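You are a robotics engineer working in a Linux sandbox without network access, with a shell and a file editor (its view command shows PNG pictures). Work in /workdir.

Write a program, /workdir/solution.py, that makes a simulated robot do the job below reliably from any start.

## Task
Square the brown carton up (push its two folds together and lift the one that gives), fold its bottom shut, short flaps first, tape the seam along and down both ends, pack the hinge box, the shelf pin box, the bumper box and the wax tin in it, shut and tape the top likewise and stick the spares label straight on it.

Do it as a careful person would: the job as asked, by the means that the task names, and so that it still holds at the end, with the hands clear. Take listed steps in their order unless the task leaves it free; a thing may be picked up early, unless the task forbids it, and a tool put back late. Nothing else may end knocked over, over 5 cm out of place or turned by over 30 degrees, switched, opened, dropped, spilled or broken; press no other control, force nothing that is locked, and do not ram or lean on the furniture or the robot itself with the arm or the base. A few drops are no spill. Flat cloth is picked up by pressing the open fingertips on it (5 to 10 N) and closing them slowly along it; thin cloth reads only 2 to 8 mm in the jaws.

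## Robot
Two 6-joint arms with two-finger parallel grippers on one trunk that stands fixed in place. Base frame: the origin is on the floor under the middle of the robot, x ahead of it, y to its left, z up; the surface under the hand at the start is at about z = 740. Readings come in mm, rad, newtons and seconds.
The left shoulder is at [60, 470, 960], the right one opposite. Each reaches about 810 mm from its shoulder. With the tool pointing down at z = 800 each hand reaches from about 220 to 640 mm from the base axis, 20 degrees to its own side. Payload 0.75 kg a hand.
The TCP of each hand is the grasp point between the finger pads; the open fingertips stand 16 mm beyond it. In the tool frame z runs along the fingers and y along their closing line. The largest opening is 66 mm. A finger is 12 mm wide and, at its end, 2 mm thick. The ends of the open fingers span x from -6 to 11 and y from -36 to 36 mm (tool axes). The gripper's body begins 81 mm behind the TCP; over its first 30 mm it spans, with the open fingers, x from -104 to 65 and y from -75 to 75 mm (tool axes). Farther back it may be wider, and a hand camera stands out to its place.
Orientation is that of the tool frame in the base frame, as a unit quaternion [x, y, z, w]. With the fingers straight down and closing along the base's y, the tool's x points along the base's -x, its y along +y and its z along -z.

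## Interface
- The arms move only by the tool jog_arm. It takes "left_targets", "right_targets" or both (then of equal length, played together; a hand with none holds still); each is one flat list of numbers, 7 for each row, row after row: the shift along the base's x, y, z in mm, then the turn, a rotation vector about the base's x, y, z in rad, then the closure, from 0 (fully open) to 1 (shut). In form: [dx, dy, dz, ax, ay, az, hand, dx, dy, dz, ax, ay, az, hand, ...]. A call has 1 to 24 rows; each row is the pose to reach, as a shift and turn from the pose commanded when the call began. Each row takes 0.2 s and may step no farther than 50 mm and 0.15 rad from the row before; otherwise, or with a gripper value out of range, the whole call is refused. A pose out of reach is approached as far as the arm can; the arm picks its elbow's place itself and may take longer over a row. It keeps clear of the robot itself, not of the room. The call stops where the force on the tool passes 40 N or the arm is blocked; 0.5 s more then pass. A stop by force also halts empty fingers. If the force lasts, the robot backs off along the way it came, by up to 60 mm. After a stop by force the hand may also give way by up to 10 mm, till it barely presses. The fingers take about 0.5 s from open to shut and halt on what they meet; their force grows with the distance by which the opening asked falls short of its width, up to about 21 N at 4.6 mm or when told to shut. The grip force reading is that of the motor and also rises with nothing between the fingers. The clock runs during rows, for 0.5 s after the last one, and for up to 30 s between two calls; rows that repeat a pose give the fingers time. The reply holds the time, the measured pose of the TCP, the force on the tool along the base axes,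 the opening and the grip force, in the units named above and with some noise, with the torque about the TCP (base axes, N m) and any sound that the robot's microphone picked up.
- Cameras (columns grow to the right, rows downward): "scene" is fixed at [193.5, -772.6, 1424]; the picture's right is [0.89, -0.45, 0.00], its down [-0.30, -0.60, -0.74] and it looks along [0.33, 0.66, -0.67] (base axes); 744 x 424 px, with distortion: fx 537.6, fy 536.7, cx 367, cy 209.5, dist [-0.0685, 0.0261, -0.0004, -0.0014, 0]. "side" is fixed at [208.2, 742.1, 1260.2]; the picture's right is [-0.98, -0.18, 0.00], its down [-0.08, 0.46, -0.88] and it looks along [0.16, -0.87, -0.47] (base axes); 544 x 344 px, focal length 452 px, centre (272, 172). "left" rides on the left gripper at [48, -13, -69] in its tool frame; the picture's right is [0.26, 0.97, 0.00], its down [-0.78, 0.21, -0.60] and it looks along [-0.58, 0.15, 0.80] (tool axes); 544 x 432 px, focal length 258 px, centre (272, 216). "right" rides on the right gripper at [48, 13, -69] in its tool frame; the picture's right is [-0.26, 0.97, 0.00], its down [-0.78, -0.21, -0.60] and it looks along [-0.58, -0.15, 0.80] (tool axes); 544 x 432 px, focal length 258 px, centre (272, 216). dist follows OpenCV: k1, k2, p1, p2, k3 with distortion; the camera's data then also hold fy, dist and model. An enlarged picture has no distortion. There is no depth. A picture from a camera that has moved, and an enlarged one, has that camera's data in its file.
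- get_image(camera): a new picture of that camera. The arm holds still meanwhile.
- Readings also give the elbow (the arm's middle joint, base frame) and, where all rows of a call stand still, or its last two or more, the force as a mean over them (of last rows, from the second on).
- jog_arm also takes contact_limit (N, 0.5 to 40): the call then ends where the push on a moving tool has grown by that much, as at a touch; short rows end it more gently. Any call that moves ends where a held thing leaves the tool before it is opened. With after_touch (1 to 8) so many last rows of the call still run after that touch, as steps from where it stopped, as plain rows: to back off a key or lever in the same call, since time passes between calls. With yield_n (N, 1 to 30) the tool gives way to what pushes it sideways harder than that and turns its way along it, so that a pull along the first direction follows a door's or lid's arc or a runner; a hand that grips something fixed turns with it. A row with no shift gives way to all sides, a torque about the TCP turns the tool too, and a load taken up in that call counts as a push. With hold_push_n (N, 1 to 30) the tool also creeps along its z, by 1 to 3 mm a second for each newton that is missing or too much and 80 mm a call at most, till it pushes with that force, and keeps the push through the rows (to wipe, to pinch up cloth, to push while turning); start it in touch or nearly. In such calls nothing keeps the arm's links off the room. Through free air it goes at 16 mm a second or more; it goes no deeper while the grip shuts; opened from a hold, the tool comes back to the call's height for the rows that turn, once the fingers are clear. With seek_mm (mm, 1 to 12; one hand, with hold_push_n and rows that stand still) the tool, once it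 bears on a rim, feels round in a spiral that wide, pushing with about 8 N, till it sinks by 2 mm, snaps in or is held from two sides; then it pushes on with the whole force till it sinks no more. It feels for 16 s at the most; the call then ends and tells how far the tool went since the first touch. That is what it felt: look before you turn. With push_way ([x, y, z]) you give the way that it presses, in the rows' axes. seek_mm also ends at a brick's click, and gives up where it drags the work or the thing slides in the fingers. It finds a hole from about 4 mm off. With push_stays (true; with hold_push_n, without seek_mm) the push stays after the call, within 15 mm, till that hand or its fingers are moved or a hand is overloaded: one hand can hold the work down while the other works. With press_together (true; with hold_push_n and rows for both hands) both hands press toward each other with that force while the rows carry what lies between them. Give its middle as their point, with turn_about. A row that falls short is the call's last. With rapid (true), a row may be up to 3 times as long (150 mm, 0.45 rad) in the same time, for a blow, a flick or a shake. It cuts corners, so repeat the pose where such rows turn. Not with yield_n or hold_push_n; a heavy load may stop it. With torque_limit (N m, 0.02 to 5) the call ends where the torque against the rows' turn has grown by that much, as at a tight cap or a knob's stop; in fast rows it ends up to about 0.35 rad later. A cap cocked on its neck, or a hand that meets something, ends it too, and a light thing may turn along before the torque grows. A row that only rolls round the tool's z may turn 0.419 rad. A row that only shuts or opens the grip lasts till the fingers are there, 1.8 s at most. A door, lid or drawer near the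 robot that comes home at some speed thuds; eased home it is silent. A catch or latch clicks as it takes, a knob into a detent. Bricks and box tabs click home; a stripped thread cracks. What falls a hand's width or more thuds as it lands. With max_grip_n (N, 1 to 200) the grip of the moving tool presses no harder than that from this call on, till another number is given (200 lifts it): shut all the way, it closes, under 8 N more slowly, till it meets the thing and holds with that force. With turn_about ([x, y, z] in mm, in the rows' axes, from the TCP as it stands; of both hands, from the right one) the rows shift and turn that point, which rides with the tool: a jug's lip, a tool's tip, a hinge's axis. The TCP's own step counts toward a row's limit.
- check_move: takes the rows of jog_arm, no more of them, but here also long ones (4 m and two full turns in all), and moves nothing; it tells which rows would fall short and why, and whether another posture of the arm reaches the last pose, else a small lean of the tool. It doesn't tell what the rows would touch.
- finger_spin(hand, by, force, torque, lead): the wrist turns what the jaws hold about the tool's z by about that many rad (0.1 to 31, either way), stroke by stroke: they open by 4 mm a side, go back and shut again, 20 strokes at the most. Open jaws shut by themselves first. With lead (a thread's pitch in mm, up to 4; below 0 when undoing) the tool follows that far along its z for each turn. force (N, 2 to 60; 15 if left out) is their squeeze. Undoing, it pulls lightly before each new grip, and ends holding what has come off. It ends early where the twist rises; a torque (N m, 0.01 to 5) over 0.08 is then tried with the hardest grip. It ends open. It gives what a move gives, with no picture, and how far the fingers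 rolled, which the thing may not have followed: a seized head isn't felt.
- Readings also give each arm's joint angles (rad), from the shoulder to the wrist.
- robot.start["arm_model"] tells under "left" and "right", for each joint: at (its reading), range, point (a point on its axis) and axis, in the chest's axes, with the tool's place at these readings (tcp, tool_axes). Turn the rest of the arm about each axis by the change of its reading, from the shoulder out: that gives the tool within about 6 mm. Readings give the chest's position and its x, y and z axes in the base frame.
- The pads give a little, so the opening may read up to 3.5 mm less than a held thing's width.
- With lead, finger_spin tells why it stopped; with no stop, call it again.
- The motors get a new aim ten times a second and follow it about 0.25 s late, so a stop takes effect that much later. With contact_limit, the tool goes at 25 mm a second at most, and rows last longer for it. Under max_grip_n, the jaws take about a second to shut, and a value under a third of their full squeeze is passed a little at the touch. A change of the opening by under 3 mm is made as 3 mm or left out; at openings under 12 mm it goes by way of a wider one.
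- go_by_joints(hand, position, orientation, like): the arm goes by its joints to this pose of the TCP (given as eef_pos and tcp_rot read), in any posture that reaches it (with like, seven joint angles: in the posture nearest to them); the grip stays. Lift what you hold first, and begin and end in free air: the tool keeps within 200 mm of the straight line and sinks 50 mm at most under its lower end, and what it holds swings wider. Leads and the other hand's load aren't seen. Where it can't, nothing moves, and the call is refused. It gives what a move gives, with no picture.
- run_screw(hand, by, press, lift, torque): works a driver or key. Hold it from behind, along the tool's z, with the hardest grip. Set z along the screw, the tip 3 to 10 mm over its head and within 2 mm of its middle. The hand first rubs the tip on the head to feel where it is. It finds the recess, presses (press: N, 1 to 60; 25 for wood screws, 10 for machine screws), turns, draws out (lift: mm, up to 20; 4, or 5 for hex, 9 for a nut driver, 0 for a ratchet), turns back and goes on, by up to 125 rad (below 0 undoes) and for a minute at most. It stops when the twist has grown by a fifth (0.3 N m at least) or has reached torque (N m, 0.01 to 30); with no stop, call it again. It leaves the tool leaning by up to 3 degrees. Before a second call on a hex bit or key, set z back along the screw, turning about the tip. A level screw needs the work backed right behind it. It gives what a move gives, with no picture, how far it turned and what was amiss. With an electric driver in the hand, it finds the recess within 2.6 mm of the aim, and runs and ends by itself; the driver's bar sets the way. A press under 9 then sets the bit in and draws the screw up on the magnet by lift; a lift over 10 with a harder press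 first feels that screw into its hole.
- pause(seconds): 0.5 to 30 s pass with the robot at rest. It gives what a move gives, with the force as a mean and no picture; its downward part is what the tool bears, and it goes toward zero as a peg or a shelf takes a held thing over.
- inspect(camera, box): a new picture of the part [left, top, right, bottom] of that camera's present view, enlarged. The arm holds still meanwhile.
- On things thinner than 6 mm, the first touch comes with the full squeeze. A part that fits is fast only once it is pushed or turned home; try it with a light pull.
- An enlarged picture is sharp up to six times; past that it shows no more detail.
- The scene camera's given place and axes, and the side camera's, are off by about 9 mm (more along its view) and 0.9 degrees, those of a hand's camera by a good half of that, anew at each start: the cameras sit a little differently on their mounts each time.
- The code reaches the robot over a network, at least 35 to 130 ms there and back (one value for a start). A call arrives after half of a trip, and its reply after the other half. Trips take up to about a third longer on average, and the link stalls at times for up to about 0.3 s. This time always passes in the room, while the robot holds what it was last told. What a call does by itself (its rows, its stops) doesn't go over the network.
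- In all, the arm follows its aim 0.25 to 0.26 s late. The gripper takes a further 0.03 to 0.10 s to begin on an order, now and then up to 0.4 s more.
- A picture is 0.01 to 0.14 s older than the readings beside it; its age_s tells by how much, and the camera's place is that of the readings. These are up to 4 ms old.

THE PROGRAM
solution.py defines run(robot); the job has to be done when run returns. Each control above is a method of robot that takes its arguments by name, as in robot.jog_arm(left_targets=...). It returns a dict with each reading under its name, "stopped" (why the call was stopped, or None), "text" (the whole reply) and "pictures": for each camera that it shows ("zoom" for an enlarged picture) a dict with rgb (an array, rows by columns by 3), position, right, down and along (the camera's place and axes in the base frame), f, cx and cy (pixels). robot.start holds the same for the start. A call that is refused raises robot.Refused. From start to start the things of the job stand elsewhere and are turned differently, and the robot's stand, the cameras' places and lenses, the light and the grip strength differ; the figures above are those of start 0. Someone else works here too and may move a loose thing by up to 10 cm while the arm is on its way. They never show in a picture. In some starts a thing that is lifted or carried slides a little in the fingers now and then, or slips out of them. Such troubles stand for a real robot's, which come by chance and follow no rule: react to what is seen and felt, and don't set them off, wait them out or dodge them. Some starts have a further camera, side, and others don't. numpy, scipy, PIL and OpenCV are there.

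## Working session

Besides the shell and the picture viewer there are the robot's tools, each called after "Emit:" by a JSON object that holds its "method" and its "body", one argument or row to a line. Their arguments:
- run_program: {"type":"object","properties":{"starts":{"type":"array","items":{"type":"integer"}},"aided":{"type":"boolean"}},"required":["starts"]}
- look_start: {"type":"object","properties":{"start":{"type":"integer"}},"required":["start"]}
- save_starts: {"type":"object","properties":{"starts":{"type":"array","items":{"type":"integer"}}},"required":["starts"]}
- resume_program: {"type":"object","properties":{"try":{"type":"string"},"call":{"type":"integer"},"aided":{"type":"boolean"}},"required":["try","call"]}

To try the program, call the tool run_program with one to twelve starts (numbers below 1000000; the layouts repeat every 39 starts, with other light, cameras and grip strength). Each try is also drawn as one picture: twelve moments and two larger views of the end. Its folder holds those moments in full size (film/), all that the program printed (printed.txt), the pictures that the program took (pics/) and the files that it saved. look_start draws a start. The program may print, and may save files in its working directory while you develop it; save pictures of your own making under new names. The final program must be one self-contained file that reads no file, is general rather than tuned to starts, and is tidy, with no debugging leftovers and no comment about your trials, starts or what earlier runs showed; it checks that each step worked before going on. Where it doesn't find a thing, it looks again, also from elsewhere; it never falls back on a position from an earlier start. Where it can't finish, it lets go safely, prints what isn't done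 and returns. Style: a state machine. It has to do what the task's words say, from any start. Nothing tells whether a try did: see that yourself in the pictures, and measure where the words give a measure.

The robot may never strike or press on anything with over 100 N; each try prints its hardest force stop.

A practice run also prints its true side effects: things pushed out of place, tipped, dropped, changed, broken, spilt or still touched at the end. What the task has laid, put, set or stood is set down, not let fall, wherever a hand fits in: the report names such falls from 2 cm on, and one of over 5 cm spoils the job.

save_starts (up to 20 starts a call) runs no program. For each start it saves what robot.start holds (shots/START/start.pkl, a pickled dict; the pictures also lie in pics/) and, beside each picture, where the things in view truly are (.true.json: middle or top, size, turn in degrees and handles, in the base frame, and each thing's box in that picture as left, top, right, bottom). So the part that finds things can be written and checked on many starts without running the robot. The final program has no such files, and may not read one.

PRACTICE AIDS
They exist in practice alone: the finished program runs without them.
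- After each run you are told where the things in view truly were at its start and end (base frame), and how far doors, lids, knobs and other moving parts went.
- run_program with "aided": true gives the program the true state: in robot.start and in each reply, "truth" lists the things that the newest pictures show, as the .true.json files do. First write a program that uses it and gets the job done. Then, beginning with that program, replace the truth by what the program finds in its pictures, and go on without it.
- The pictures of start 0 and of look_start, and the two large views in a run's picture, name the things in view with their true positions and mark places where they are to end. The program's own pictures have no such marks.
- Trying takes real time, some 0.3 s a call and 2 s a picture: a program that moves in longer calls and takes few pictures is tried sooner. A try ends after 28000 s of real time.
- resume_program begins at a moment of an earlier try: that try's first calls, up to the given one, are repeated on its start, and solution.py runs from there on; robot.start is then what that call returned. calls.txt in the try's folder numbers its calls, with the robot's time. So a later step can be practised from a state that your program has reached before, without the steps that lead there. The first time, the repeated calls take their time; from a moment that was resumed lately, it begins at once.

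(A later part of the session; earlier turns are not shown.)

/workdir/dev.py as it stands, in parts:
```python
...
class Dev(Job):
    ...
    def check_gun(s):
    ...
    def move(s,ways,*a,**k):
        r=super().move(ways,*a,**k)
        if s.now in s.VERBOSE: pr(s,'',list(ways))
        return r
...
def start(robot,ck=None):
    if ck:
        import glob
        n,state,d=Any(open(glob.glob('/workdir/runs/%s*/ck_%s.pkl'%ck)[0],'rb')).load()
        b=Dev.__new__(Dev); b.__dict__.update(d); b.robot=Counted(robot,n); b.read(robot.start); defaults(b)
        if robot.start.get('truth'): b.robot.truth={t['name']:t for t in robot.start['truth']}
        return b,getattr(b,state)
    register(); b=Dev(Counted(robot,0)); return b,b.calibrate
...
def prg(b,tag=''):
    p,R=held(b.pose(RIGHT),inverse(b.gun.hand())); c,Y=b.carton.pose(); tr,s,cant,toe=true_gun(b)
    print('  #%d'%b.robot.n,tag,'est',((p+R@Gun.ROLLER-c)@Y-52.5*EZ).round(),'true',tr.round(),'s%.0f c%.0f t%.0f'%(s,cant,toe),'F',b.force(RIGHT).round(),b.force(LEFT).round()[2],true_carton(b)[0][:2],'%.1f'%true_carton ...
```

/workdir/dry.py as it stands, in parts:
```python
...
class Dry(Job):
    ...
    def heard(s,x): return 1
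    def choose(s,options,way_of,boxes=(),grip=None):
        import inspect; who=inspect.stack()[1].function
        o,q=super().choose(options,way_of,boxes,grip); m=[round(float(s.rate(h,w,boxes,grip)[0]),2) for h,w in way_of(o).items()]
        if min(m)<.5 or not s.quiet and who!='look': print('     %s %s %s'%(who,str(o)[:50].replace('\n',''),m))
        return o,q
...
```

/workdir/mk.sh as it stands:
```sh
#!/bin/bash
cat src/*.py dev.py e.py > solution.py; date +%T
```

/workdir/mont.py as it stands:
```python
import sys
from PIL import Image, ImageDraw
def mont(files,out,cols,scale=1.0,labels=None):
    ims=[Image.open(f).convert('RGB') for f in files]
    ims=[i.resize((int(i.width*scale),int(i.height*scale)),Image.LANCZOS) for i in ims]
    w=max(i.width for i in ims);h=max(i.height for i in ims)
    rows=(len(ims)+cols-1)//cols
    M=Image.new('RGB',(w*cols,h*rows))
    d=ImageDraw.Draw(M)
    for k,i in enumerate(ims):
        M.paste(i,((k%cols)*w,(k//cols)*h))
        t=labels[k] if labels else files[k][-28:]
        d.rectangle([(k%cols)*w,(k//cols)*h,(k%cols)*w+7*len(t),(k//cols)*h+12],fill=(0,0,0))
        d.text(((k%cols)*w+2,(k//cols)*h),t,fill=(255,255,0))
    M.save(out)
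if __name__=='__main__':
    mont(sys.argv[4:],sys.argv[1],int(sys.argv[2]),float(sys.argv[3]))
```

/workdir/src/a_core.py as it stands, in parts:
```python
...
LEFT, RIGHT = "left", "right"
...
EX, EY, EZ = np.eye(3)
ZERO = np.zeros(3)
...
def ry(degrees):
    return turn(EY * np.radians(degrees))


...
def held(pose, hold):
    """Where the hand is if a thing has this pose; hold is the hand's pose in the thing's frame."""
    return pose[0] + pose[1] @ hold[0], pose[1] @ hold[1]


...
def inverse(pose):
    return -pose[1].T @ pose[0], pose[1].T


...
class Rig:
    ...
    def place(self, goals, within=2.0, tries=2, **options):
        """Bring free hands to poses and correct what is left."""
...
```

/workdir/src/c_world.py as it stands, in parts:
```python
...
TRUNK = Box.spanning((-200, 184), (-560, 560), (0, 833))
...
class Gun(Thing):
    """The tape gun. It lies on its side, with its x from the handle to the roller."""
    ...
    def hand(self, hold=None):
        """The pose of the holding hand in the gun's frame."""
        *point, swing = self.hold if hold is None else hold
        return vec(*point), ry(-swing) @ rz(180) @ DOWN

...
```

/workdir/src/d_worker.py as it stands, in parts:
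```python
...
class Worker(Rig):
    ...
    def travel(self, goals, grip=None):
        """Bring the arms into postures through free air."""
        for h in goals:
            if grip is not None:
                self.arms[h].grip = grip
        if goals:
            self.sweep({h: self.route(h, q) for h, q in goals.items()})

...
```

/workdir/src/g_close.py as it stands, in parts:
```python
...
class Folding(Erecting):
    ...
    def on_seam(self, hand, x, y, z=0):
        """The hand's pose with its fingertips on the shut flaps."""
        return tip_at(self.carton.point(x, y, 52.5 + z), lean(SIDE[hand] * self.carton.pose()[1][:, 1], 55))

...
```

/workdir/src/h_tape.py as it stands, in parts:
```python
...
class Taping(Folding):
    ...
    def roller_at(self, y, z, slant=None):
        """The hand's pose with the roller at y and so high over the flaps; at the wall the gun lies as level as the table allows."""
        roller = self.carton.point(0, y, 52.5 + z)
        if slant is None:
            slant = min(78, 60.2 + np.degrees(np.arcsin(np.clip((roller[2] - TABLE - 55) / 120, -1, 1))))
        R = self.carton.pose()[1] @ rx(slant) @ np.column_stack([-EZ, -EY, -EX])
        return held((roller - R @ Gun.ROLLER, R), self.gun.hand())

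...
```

```bash
cd /workdir && ls runs/094_start0 runs/094_start0/pics; python3 mont.py v/a.png 2 1 runs/094_start0/top_*.png runs/094_start0/pics/*_left.png runs/094_start0/pics/*zoom*.png; cat src/b_vision.py
```

```text
runs/094_start0:
calls.txt
film
film.png
gun_112.pkl
gun_117.pkl
gun_135.pkl
pics
printed.txt
solution.py
top_152.pkl
top_152.png

runs/094_start0/pics:
142_right.json
142_right.png
148_right.json
148_right.png
168_right.json
168_right.png
186_left.json
186_left.png
187_scene.json
187_scene.png
188_zoom.json
188_zoom.png


# ------------------------------------------------------------------ pictures

def corners(*spans):
    """The corners of the box with these spans along x, y and z."""
    return np.array(list(itertools.product(*spans)), float)


def drum(x, y, radius, heights):
    """Points round an upright cylinder."""
    return np.array([(x + radius * np.cos(a), y + radius * np.sin(a), z)
                     for a in np.linspace(0, 2 * np.pi, 24, endpoint=False) for z in heights])


def finger(opening, side):
    """Points that enclose one finger, in the tool frame."""
    inner = side * opening / 2
    return np.vstack([corners((-3, 10), (inner, inner + side * 3), (16,)),
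                      corners((-36, 25), (inner, inner + side * 38), (-62,))])


COLOURS = {  # mean and spread of warmth and of distance from green, against the table's
    "table": ((0.03, 0.0), (0.11, 0.04)), "grey": ((0.01, 0.165), (0.09, 0.04)),
    "card": ((0.35, 0.14), (0.09, 0.045)), "tape": ((0.8, 0.07), (0.13, 0.08)),
    "blue": ((-0.55, 0.17), (0.13, 0.09)), "red": ((0.55, 0.72), (0.2, 0.15)),
    "green": ((-0.05, -0.4), (0.15, 0.07)), "yellow": ((1.15, -0.5), (0.3, 0.15))}


class View:
    """A picture of a hand camera, placed by the arm's calibration."""

    def __init__(self, arm, picture, opening):
        self.arm, self.q, self.opening = arm, arm.q, opening
        self.rgb, self.f, self.centre = picture["rgb"], picture["f"], vec(picture["cx"], picture["cy"]) - 0.5
        p, R = arm.chain(arm.q)[:2]
        axes = Rotation.from_matrix(np.column_stack([picture[k] for k in ("right", "down", "along")])).as_matrix()
        self.mount = R.T @ (picture["position"] - p), R.T @ axes
        self.settle()

    def placed(self, errors):
        p, R = self.arm.pose(self.q, errors)
        return p + R @ (self.mount[0] + errors[12:15]), R @ turn(errors[15:18]) @ self.mount[1]

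    def settle(self):
        """Take the arm's present calibration over."""
        self.at, self.axes = self.placed(self.arm.errors)
        self.shares, self.known = None, {}
        p, R = self.arm.pose(self.q)
        self.hidden = cv2.dilate(self.paint([p + finger(self.opening, s) @ R.T for s in (1, -1)]), np.ones((15, 15))) > 0

    def project(self, points):
        local = (points - self.at) @ self.axes
        return self.centre + self.f * local[..., :2] / np.maximum(local[..., 2:], 5)

    def rays(self, pixels):
        """Unit directions in the camera's own axes."""
        local = np.insert((pixels - self.centre) / self.f, 2, 1, axis=-1)
        return local / np.linalg.norm(local, axis=-1, keepdims=True)

    def outlines(self, solids):
        """The outlines of convex solids, as far as they are in front of the camera, in sixteenths of a pixel."""
        for points in solids:
            depth = (points - self.at) @ self.axes[:, 2] - 10
            if depth.max() <= 0:
                continue
            if depth.min() < 0:
                near, far = points[depth <= 0], points[depth > 0, None]
                share = depth[depth > 0, None] / (depth[depth > 0, None] - depth[depth <= 0])
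                points = np.vstack([far[:, 0], (far + share[..., None] * (near - far)).reshape(-1, 3)])
            yield cv2.convexHull((self.project(points) * 16).round().astype(np.int32))

    def paint(self, solids):
        """A mask of what these convex solids cover."""
        mask = np.zeros(self.rgb.shape[:2], np.uint8)
        for outline in self.outlines(solids):
            cv2.fillConvexPoly(mask, outline, 1, shift=4)
        return mask

    def tones(self):
        """For each pixel: how warm it is, how far from green, and how bright, all as logarithms."""
        r, g, b = np.moveaxis(np.log(cv2.GaussianBlur(self.rgb.astype(np.float32), (0, 0), 0.8) + 6), 2, 0)
        return np.dstack([0.6 * (r - g) - 0.8 * (b - g), 0.8 * (r - g) + 0.6 * (b - g), (r + g + b) / 3])

    def evidence(self, own, maybe=()):
        """1 where a pixel has one of the own colours, -1 where it has not, 0 where that tells nothing."""
        if self.shares is None:
            tones = self.tones() - self.arm.table_tone
            cost = np.array([(((tones[..., :2] - mean) / spread) ** 2).sum(2) for mean, spread in COLOURS.values()],
                            np.float32)
            odds = np.exp((cost.min(0) - cost) / 2)
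            self.shares = dict(zip(COLOURS, (odds / odds.sum(0)).astype(np.float16)))
            grey, bright = self.shares.pop("grey"), np.clip(tones[..., 2] / 0.2 + 0.5, 0, 1)
            self.shares.update(white=grey * bright, dark=grey * (1 - bright))
            self.lit = np.clip((tones[..., 2] + 1.9) / 0.4, 0, 1) * ~self.hidden
        if (own, maybe) not in self.known:
            plus, zero = (sum(self.shares[c].astype(np.float32) for c in group) for group in (own, maybe))
            self.known[own, maybe] = ((2 * plus + zero - 1) * self.lit).astype(np.float32)
        return self.known[own, maybe]

    def total(self, solids, image):
        """The sum of an image over what the solids cover."""
        outlines = list(self.outlines(solids))
        if not outlines:
            return 0.0
        points = np.vstack(outlines)[:, 0] // 16
        low = np.maximum(points.min(0) - 1, 0)
        part = image[low[1]:max(points[:, 1].max() + 2, 0), low[0]:max(points[:, 0].max() + 2, 0)]
        if not part.size:
            return 0.0
        mask = np.zeros(part.shape, np.uint8)
        for outline in outlines:
            cv2.fillConvexPoly(mask, outline - low * 16, 1, shift=4)
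        return cv2.mean(part, mask)[0] * cv2.countNonZero(mask)

    def from_above(self, image, grid):
        """An image of this view resampled at a grid of points; zero where they are not seen."""
        pixels = self.project(grid).astype(np.float32)
        pixels[(grid - self.at) @ self.axes[:, 2] < 50] = -99
        return cv2.remap(image, pixels, None, cv2.INTER_LINEAR)


def level_grid(xs, ys, z):
    return np.dstack([*np.meshgrid(xs, ys, indexing="ij"), np.full((len(xs), len(ys)), z)])


# --------------------------------------------------------------- calibration

def features(view):
    """Pixels and descriptors of features, found in the picture as it is and as seen from above."""
    sift, pitch = cv2.SIFT_create(contrastThreshold=0.012), 0.8
    grey, clear = cv2.cvtColor(view.rgb, cv2.COLOR_RGB2GRAY), (~view.hidden).astype(np.uint8)
    grid = level_grid(np.arange(200, 820, pitch), np.arange(-600, 400, pitch), TABLE + 10)
    near = np.linalg.norm(grid - view.at, axis=2) < 600
    pixels, descriptors = [], []
    for flat in (False, True):
        image, mask = grey, clear
        if flat:
            image, mask = view.from_above(grey, grid), cv2.erode(view.from_above(clear, grid) * near, np.ones((9, 9)))
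        points, found = sift.detectAndCompute(image, mask)
        if points:
            spots = np.array([point.pt for point in points]) - 0.25
            pixels.append(view.project(grid[0, 0] + pitch * spots[:, ::-1] @ np.eye(2, 3)) if flat else spots)
            descriptors.append(np.sqrt(found / found.sum(1, keepdims=True)))
    return (np.vstack(pixels), np.vstack(descriptors)) if pixels else None


def matches(views):
    """Features seen twice: the two views' numbers and the two pixels of each."""
    found, rows = [features(view) for view in views], []
    for i, j in itertools.combinations([k for k, f in enumerate(found) if f and len(f[0]) > 20], 2):
        likeness = found[i][1] @ found[j][1].T
        best = likeness.argmax(1)
        second, first = (1 - np.partition(likeness, -2, 1)[:, -2:]).T
        keep = (first < 0.64 * second) & (likeness.argmax(0)[best] == np.arange(len(best)))
        a, b = found[i][0][keep], found[j][0][best[keep]]
        if len(a) >= 12:
            flat = [(u - views[k].centre) / views[k].f for k, u in ((i, a), (j, b))]
            fits = cv2.findEssentialMat(*flat, np.eye(3), cv2.RANSAC, 0.999, 1.5 / views[i].f)[1]
            if fits is not None and fits.sum() >= 12:
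                rows += [(i, j, *u, *v) for u, v, ok in zip(a, b, fits.ravel()) if ok]
    rows = np.array(rows).reshape(-1, 6)
    return rows[:, :2].astype(int), rows[:, 2:].reshape(-1, 2, 2)


def calibrate(views):
    """Find the errors of both arms from what their cameras saw twice; returns the points seen."""
    pairs, pixels = matches(views)
    if len(pairs) < 600:
        raise Failure("the cameras see too little to calibrate the arms")
    spread = np.repeat([0.012, 0.05, 2.5, 0.009, 6.0, 0.011], 3)
    rays, owners = views[0].rays(pixels), [HANDS.index(view.arm.hand) for view in views]

    def sights(x):
        errors = x.reshape(2, -1) * spread
        at, axes = map(np.array, zip(*[view.placed(errors[k]) for view, k in zip(views, owners)]))
        return at[pairs], np.einsum("nkij,nkj->nki", axes[pairs], rays)

    def misses(x):
        at, way = sights(x)
        base = at[:, 1] - at[:, 0]
        return (views[0].f * (np.cross(way[:, 0], way[:, 1]) * base).sum(1)
                / np.linalg.norm(np.cross(base[:, None], way), axis=(1, 2)))

    x = np.zeros(36)
    for scale in (30, 20, 20, 10, 10, 5, 5, 3, 2, 2, 1, 1, 1, 0.7, 0.7):
        miss = misses(x)
        slopes = np.array([misses(x + 1e-4 * d) - miss for d in np.eye(36)]) / 1e-4
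        weights = 0.5 / (1 + (miss / scale) ** 2) ** 2 / scale ** 2
        x = x - np.linalg.solve(slopes * weights @ slopes.T + np.eye(36), slopes @ (weights * miss) + x)
    good = np.abs(misses(x)) < 1
    if good.mean() < 0.5:
        raise Failure("the calibration of the arms does not fit the pictures")
    for view, k in zip(views, owners):
        view.arm.errors = x.reshape(2, -1)[k] * spread
        view.settle()
    at, way = (a[good] for a in sights(x))
    wide = (way[:, 0] * way[:, 1]).sum(1) < np.cos(0.3)
    across = np.eye(3) - way[wide, :, :, None] * way[wide, :, None, :]
    return np.linalg.solve(across.sum(1), np.einsum("nkij,nkj->ni", across, at[wide])[..., None])[..., 0]


def table_tone(views):
    """The colour of the table as this camera renders it."""
    patch = [corners((260, 600), (-550, 300), (TABLE,))]
    tones = np.vstack([view.tones()[(view.paint(patch) > 0) & ~view.hidden][::7] for view in views])
    tone = vec(0.03, -0.16, 0)
    for _ in range(5):
        tone = np.median(tones[(np.abs(tones - tone)[:, :2] < (0.2, 0.06)).all(1)], axis=0)
    return tone.astype(np.float32)


# ------------------------------------------------------------ finding things

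def placed(solids, x, y, yaw, z=TABLE):
    """Solids given about their foot, put at a place."""
    R = rz(yaw)
    return [vec(x, y, z) + points @ R.T for points in solids]


def climb(score, start, steps, rounds=5):
    """Pattern search for the top of a score; the steps halve in each round."""
    x, steps = np.array(start, float), np.array(steps, float)
    best = score(x)
    for _ in range(rounds):
        for _ in range(12):
            before = x
            for step in np.diag(steps)[steps > 0]:
                for trial in (x + step, x - step):
                    if (value := score(trial)) > best:
                        x, best = trial, value
                        break
            if x is before:
                break
            if (value := score(2 * x - before)) > best:
                x, best = 2 * x - before, value
        steps = steps / 2
    return x, best


def fit(views, shape, colours, starts, steps, rounds=5, backdrop=None):
    """The values for which shape(*values) covers the colours best, and how well it does, from -1 to 1.

    With a backdrop, only the pixels in front of that solid count."""
    images = [view.evidence(*colours) * (1 if backdrop is None else view.paint([backdrop])) for view in views]

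    def score(values):
        solids = shape(*values)
        return sum(view.total(solids, image) for view, image in zip(views, images))

    starts = sorted(starts, key=score, reverse=True)[:3]
    rough = max((climb(score, start, steps, 2) for start in starts), key=lambda result: result[1])[0]
    values, best = climb(score, rough, np.array(steps) / 4, rounds - 2)
    seen = sum(view.total(shape(*values), np.abs(image)) for view, image in zip(views, images))
    return values, best / max(seen, 150)


def likely_places(views, solids, colours, yaws, region):
    """For each yaw, the place within the region where the top of a thing matches the pictures best."""
    pitch, top = 4.0, max(points[:, 2].max() for points in solids)
    grid = level_grid(np.arange(60, 860, pitch), np.arange(-860, 620, pitch), TABLE + top)
    plan = sum(view.from_above(view.evidence(*colours), grid) for view in views)
    plan /= 0.5 + sum(view.from_above(np.abs(view.evidence(*colours)), grid) for view in views)
    allowed = region(grid[..., :2])
    reach = int(max(np.hypot(*points[:, :2].T).max() for points in solids) / pitch) + 1
    places = []
    for yaw in yaws:
        kernel = np.zeros((2 * reach + 1,) * 2, np.float32)
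        for points in solids:
            outline = ((points @ rz(yaw).T)[:, 1::-1] / pitch + reach).round().astype(np.int32)
            cv2.fillConvexPoly(kernel, cv2.convexHull(outline), 1)
        match = np.where(allowed, cv2.filter2D(plan, -1, kernel, borderType=cv2.BORDER_CONSTANT), -np.inf)
        places.append((*grid.reshape(-1, 3)[match.argmax(), :2], yaw))
    return places
```

View /workdir/v/a.png

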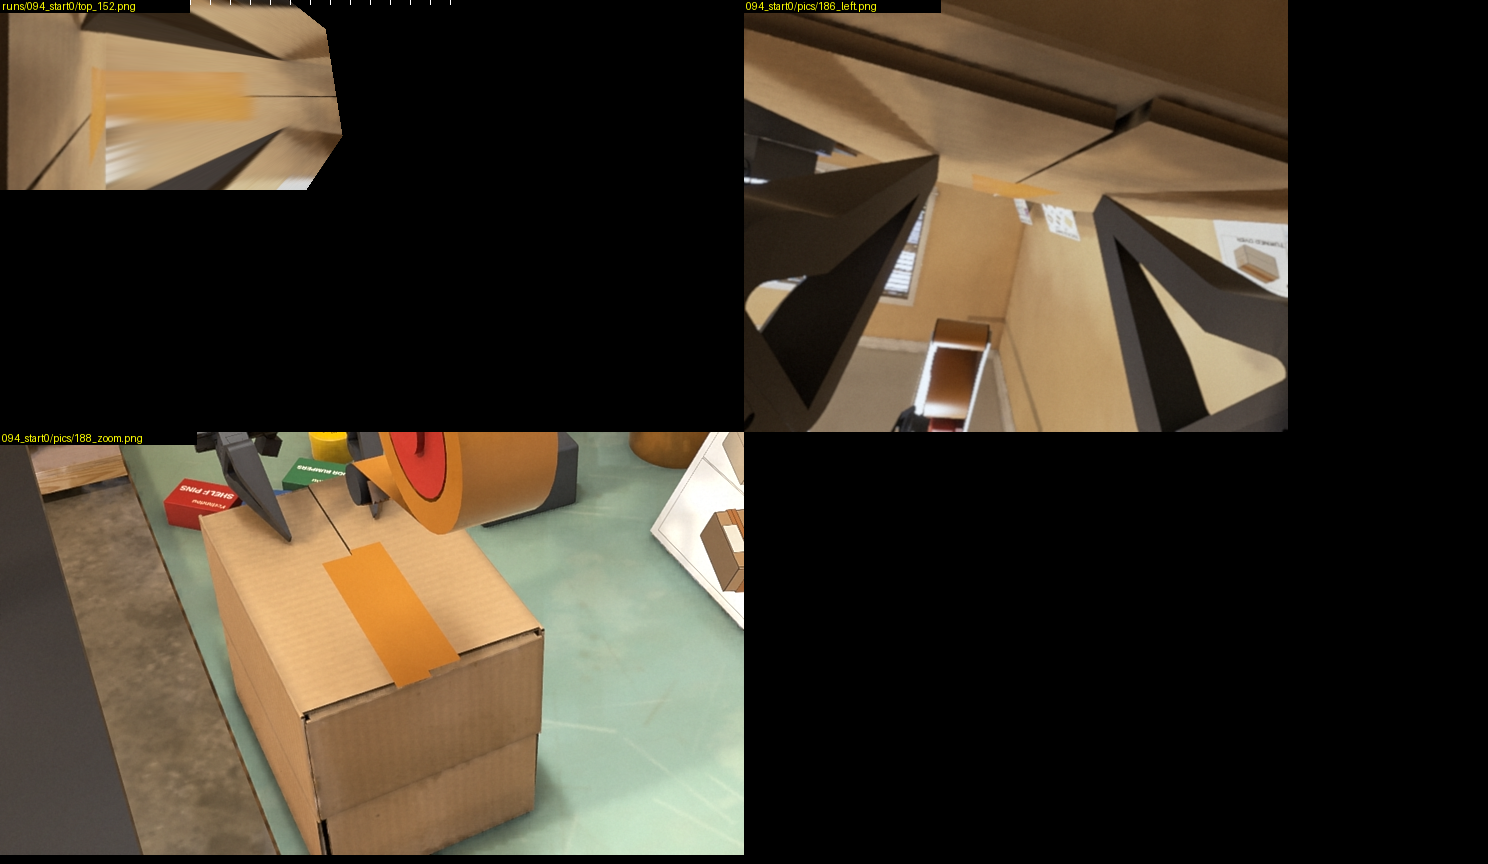

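```bash
cd /workdir && cat > e.py <<'E'
def run(robot):
    b,s=start(robot,('089_start0',111)); b.now=''
    def at(y,z,S=None,x=0,cant=0):
        p,R=held(b.roller_at(y,z,S),inverse(b.gun.hand())); r=p+R@Gun.ROLLER+x*EX; R=R@ry(cant)
        return held((r-R@Gun.ROLLER,R),b.gun.hand())
    b.check_gun()
    way = [at(-215, 30, 45), at(-175, -52), at(-136, -52), at(-136, -10), at(-112, 28, 15), at(20, 14, 15)]
    b.travel(b.choose([0], lambda _: {RIGHT: way}, [TRUNK])[1])
    b.move({LEFT: [b.on_seam(LEFT, 0, 55, -2)]}, 1, {LEFT: -24 * EZ})
    b.check_gun()
    b.move({RIGHT: [at(-175,-70)]}, 20); b.place({RIGHT: at(-146,-70)}); prg(b,'pre')
    for z in range(-68,3,5):
        b.move({RIGHT:[at(-138,z),at(-136,z),at(-136,z)]},4,{RIGHT:[ZERO,ZERO,3*EY,5*EY]}); prg(b,z)
    b.move({RIGHT: [at(-152, 0), at(-140, 30, 45),at(-114,30,15)]}, 15); b.check_gun()
    for y,x,cant in ((-110,0,2),(-90,0,-2),(-70,0,4),(-50,0,-4),(-30,8,0),(-10,-12,0),(10,17,0)):
        b.move({RIGHT:[at(y,20,15,x,cant)]},5,{RIGHT:ZERO})
        for N in (4,6,8,10,12):
            b.move({RIGHT:[at(y,13,15,x,cant)]},2,{RIGHT:-N*EZ}); prg(b,(y,x,cant,N))
            if b.heard('rip'): break
        b.move({RIGHT:[at(y,20,15,x,cant)]},5,{RIGHT:ZERO})
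    b.move({RIGHT:[at(-100,140,15),at(-300,140,15)]},20)
    robot.inspect(camera='scene',box=[200,120,400,320])
E
./mk.sh
```

```text
11:37:02
```

Emit:
{"method": "resume_program", "body": {
  "try": "089_start0",
  "call": 111,
  "aided": true
}}

```text
start 0: the program ran to its end; ended at 303 s after 51 calls; force stops 0; side effects: spares back bottom is still touched; spares front bottom is still touched; spares gun is still touched; picture: runs/095_start0/film.png
truly, at the start (base frame, mm): brown carton middle [460.0, -98.0, 742.0], turned -90.0 degrees; hinge box middle [367.0, 90.0, 760.0], turned -70.0 degrees; brown carton inside top [415.0, -98.0, 828.0], turned -90.0 degrees; shelf pin box middle [328.0, 222.0, 755.0], turned 138.0 degrees; bumper box middle [453.0, 215.0, 752.0], turned 140.0 degrees; wax tin middle [465.0, 92.0, 757.0], turned -99.0 degrees; spares label middle [605.0, 142.0, 815.0], turned -90.0 degrees; brown carton back bottom flap middle [366.0, -268.0, 752.0], turned to 0.0 degrees (shut 90.0, open 0.0); brown carton front bottom flap middle [366.0, -98.0, 742.0], turned to 0.0 degrees (shut 90.0, open 0.0); brown carton back wall middle [460.0, -268.0, 752.0], turned to 178.0 degrees (shut 90.0, open 0.0); brown carton left bottom flap middle [370.0, -63.0, 749.0], turned to 0.0 degrees (shut 90.0, open 0.0); brown carton right bottom flap middle [370.0, -303.0, 745.0], turned to -0.0 degrees (shut 90.0, open 0.0); brown carton left wall middle [460.0, -63.0, 749.0], turned to 2.0 degrees (shut 90.0, open 0.0); brown carton right wall middle [460.0, -303.0, 745.0], turned to 2.0 degrees (shut 90.0, open 0.0); brown carton back top flap middle [554.0, -268.0, 752.0], turned to 0.0 degrees (shut 90.0, open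 0.0); brown carton front top flap middle [554.0, -98.0, 742.0], turned to 0.0 degrees (shut 90.0, open 0.0)
truly, at the end (base frame, mm): brown carton middle [290.0, -156.0, 876.0], turned -88.0 degrees; hinge box middle [400.0, 152.0, 760.0], turned 149.0 degrees; brown carton inside top [377.0, -154.0, 921.0], turned -88.0 degrees; shelf pin box middle [328.0, 222.0, 755.0], turned 138.0 degrees; bumper box middle [453.0, 215.0, 752.0], turned 140.0 degrees; wax tin middle [489.0, 286.0, 757.0], turned -99.0 degrees; spares label middle [605.0, 142.0, 815.0], turned -90.0 degrees; brown carton left bottom flap middle [376.0, -72.0, 921.0], turned to 93.3 degrees (shut 90.0, open 0.0); brown carton back bottom flap middle [420.0, -146.0, 927.0], turned to 90.4 degrees (shut 90.0, open 0.0); brown carton front bottom flap middle [333.0, -155.0, 927.0], turned to 90.3 degrees (shut 90.0, open 0.0); red tape gun middle [391.0, -541.0, 1190.0], turned 94.0 degrees; brown carton left wall middle [373.0, -29.0, 876.0], turned to 92.0 degrees (shut 90.0, open 0.0); brown carton back wall middle [463.0, -145.0, 876.0], turned to 88.0 degrees (shut 90.0, open 0.0); brown carton right bottom flap middle [377.0, -230.0, 921.0], turned to 93.1 degrees (shut 90.0, open 0.0); brown carton left top flap middle [373.0, -29.0, 787.0], turned to 0.0 degrees (shut 90.0, open 0.0); brown carton right wall middle [380.0, -273.0, 876.0], turned to 92.0 degrees (shut 90.0, open 0.0)
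truly, parts that move: brown carton back bottom flap turns from 90 (shut) to 0 (open) degrees: 0 at the start, 0 to 90.4 on the way, 90.4 at the end; brown carton front bottom flap turns from 90 (shut) to 0 (open) degrees: 0 at the start, 0 to 90.4 on the way, 90.3 at the end; brown carton back wall turns from 90 (shut) to 0 (open) degrees: 178 at the start, 88 to 178 on the way, 88 at the end; brown carton left bottom flap turns from 90 (shut) to 0 (open) degrees: 0 at the start, 0 to 93.4 on the way, 93.3 at the end; brown carton right bottom flap turns from 90 (shut) to 0 (open) degrees: -0 at the start, -0 to 93.2 on the way, 93.1 at the end; brown carton left wall turns from 90 (shut) to 0 (open) degrees: 2 at the start, 2 to 92 on the way, 92 at the end; brown carton right wall turns from 90 (shut) to 0 (open) degrees: 2 at the start, 2 to 92 on the way, 92 at the end; brown carton back top flap turns from 90 (shut) to 0 (open) degrees: 0 at the start, 0 to 2.8 on the way, 1.8 at the end
  -41.] s77 c-1 t-0 F [ 2. -7. -8.] 16.0 [ 377. -155.] 3.3
  #126 -33 est [  -1. -133.  -33.] true [ -10. -135.  -36.] s77 c-2 t-1 F [ 2. -7. -8.] 15.0 [ 377.  -154.5] 3.6
  #127 heard: rip
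  #127 -28 est [  -2. -132.  -27.] true [  -8. -136.  -30.] s77 c-1 t-0 F [ 1. -6. -6.] 14.0 [ 377. -154.] 3.3
  #128 -23 est [  -2. -132.  -23.] true [ -10. -135.  -26.] s77 c-1 t-0 F [ 1. -6. -7.] 16.0 [ 377.  -153.5] 3.6
  #129 -18 est [  -0. -131.  -17.] true [ -10. -135.  -20.] s77 c-2 t-1 F [ 3. -7. -8.] 15.0 [ 377.  -152.5] 3.6
  #130 heard: rip
  #130 -13 est [  -1. -131.  -12.] true [  -9. -136.  -18.] s77 c-1 t0 F [ 3. -8. -8.] 15.0 [ 377. -152.] 3.9
  #131 -8 est [  -3. -130.   -8.] true [  -9. -135.  -13.] s77 c-1 t-0 F [ 2. -6. -8.] 14.0 [ 376.5 -151.5] 3.6
  #132 -3 est [  -3. -130.   -3.] true [  -9. -135.   -6.] s77 c-1 t-0 F [ 2. -5. -9.] 14.0 [ 376.5 -151.5] 3.6
  #133 2 est [  -4. -129.    2.] true [ -12. -135.   -1.] s77 c-1 t-1 F [ 3. -5. -7.] 15.0 [ 376.5 -150.5] 3.6
  #135 hold [-56.8 -18.4  16.8  46.8] centre err [5.4 2.6 3.7] tilt 89/90 yaw 97/95
  #137 (-110, 0, 2, 4) est [  -1. -108.   17.] true [   6. -116.   13.] s15 c-2 t8 F [ 4. -1.  2.] 15.0 [ 376.5 -150.5] 3.6
  #138 heard: rip
  #138 (-110, 0, 2, 6) est [  -1. -108.   16.] true [  -9. -115.   13.] s15 c-3 t-4 F [3. 0. 3.] 14.0 [ 376.5 -150.5] 3.6
  #141 heard: rip
  #141 (-90, 0, -2, 4) est [ -1. -86.  17.] true [ -6. -93.  12.] s15 c2 t-1 F [3. 0. 4.] 15.0 [ 376.5 -150.5] 3.6
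  #144 (-70, 0, 4, 4) est [ -1. -68.  17.] true [ -6. -74.  14.] s15 c-4 t-0 F [4. 1. 2.] 14.0 [ 376.5 -150.5] 3.6
  #145 heard: rip
  #145 (-70, 0, 4, 6) est [ -1. -68.  17.] true [  3. -74.  13.] s15 c-4 t6 F [ 2.  0. -1.] 14.0 [ 376.5 -150.5] 3.6
  #148 heard: rip
  #148 (-50, 0, -4, 4) est [  1. -47.  16.] true [ -1. -52.  14.] s16 c4 t1 F [2. 2. 4.] 15.0 [ 376.5 -150.5] 3.6
  #151 (-30, 8, 0, 4) est [  5. -27.  15.] true [  8. -33.  12.] s16 c-0 t3 F [ 1.  0. -4.] 15.0 [ 376.5 -150.5] 3.6
  #152 heard: rip
  #152 (-30, 8, 0, 6) est [  4. -27.  15.] true [  8. -33.  12.] s16 c-0 t3 F [ 0.  1. -2.] 15.0 [ 376.5 -150.5] 3.6
  #155 (-10, -12, 0, 4) est [-14.  -7.  15.] true [-10. -12.  13.] s16 c-0 t3 F [5. 4. 2.] 15.0 [ 376.5 -150.5] 3.6
  #156 heard: rip
  #156 (-10, -12, 0, 6) est [-13.  -7.  15.] true [-11. -12.  12.] s16 c-0 t3 F [2. 2. 1.] 16.0 [ 376.5 -150.5] 3.6
  #159 heard: rip
  #159 (10, 17, 0, 4) est [17. 13. 14.] true [22.  7. 13.] s16 c-0 t3 F [2. 2. 4.] 15.0 [ 376.5 -150.5] 3.6
  #161 heard: snap
```

```bash
cd /workdir && cat runs/095_start0/printed.txt | cut -c1-200 | head -42;  python3 mont.py v/a.png 2 1 runs/095_start0/pics/*zoom*.png
```

```text
  #112 hold [-58.2 -18.   17.5  50. ] centre err [7.6 4.4 1. ] tilt 51/50 yaw 11/11
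  #116 hold [-58.8 -17.8  17.8  48. ] centre err [7.  1.5 2.2] tilt 88/89 yaw 97/95
  #118 pre est [  -2. -146.  -69.] true [  -4. -145.  -69.] s79 c-1 t2 F [ 3. -2. -9.] 14.0 [ 377.5 -157. ] 3.3
  #119 -68 est [   1. -135.  -69.] true [   1. -136.  -69.] s78 c-1 t2 F [ 2. -8. -8.] 15.0 [ 377.5 -156. ] 3.3
  #120 -63 est [   1. -135.  -63.] true [  -1. -136.  -65.] s77 c-1 t2 F [ 1. -8. -8.] 15.0 [ 377.5 -156. ] 3.3
  #121 -58 est [   2. -135.  -57.] true [  -2. -136.  -60.] s77 c-1 t1 F [ 2. -8. -8.] 15.0 [ 377. -156.] 3.3
  #122 -53 est [   0. -134.  -52.] true [  -6. -136.  -55.] s77 c-1 t0 F [ 2. -7. -8.] 15.0 [ 377. -156.] 3.3
  #123 -48 est [  -1. -135.  -48.] true [  -6. -136.  -50.] s77 c-1 t0 F [ 2. -9. -8.] 14.0 [ 377. -156.] 3.3
  #124 heard: rip
  #124 -43 est [   1. -134.  -43.] true [  -7. -135.  -45.] s77 c-2 t0 F [ 2. -8. -9.] 15.0 [ 377.  -155.5] 3.6
  #125 -38 est [   0. -134.  -38.] true [  -8. -136.  -41.] s77 c-1 t-0 F [ 2. -7. -8.] 16.0 [ 377. -155.] 3.3
  #126 -33 est [  -1. -133.  -33.] true [ -10. -135.  -36.] s77 c-2 t-1 F [ 2. -7. -8.] 15.0 [ 377.  -154.5] 3.6
  #127 heard: rip
  #127 -28 est [  -2. -132.  -27.] true [  -8. -136.  -30.] s77 c-1 t-0 F [ 1. -6. -6.] 14.0 [ 377. -154.] 3.3
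  #128 -23 est [  -2. -132.  -23.] true [ -10. -135.  -26.] s77 c-1 t-0 F [ 1. -6. -7.] 16.0 [ 377.  -153.5] 3.6
  #129 -18 est [  -0. -131.  -17.] true [ -10. -135.  -20.] s77 c-2 t-1 F [ 3. -7. -8.] 15.0 [ 377.  -152.5] 3.6
  #130 heard: rip
  #130 -13 est [  -1. -131.  -12.] true [  -9. -136.  -18.] s77 c-1 t0 F [ 3. -8. -8.] 15.0 [ 377. -152.] 3.9
  #131 -8 est [  -3. -130.   -8.] true [  -9. -135.  -13.] s77 c-1 t-0 F [ 2. -6. -8.] 14.0 [ 376.5 -151.5] 3.6
  #132 -3 est [  -3. -130.   -3.] true [  -9. -135.   -6.] s77 c-1 t-0 F [ 2. -5. -9.] 14.0 [ 376.5 -151.5] 3.6
  #133 2 est [  -4. -129.    2.] true [ -12. -135.   -1.] s77 c-1 t-1 F [ 3. -5. -7.] 15.0 [ 376.5 -150.5] 3.6
  #135 hold [-56.8 -18.4  16.8  46.8] centre err [5.4 2.6 3.7] tilt 89/90 yaw 97/95
  #137 (-110, 0, 2, 4) est [  -1. -108.   17.] true [   6. -116.   13.] s15 c-2 t8 F [ 4. -1.  2.] 15.0 [ 376.5 -150.5] 3.6
  #138 heard: rip
  #138 (-110, 0, 2, 6) est [  -1. -108.   16.] true [  -9. -115.   13.] s15 c-3 t-4 F [3. 0. 3.] 14.0 [ 376.5 -150.5] 3.6
  #141 heard: rip
  #141 (-90, 0, -2, 4) est [ -1. -86.  17.] true [ -6. -93.  12.] s15 c2 t-1 F [3. 0. 4.] 15.0 [ 376.5 -150.5] 3.6
  #144 (-70, 0, 4, 4) est [ -1. -68.  17.] true [ -6. -74.  14.] s15 c-4 t-0 F [4. 1. 2.] 14.0 [ 376.5 -150.5] 3.6
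  #145 heard: rip
  #145 (-70, 0, 4, 6) est [ -1. -68.  17.] true [  3. -74.  13.] s15 c-4 t6 F [ 2.  0. -1.] 14.0 [ 376.5 -150.5] 3.6
  #148 heard: rip
  #148 (-50, 0, -4, 4) est [  1. -47.  16.] true [ -1. -52.  14.] s16 c4 t1 F [2. 2. 4.] 15.0 [ 376.5 -150.5] 3.6
  #151 (-30, 8, 0, 4) est [  5. -27.  15.] true [  8. -33.  12.] s16 c-0 t3 F [ 1.  0. -4.] 15.0 [ 376.5 -150.5] 3.6
  #152 heard: rip
  #152 (-30, 8, 0, 6) est [  4. -27.  15.] true [  8. -33.  12.] s16 c-0 t3 F [ 0.  1. -2.] 15.0 [ 376.5 -150.5] 3.6
  #155 (-10, -12, 0, 4) est [-14.  -7.  15.] true [-10. -12.  13.] s16 c-0 t3 F [5. 4. 2.] 15.0 [ 376.5 -150.5] 3.6
  #156 heard: rip
  #156 (-10, -12, 0, 6) est [-13.  -7.  15.] true [-11. -12.  12.] s16 c-0 t3 F [2. 2. 1.] 16.0 [ 376.5 -150.5] 3.6
  #159 heard: rip
  #159 (10, 17, 0, 4) est [17. 13. 14.] true [22.  7. 13.] s16 c-0 t3 F [2. 2. 4.] 15.0 [ 376.5 -150.5] 3.6
  #161 heard: snap
```

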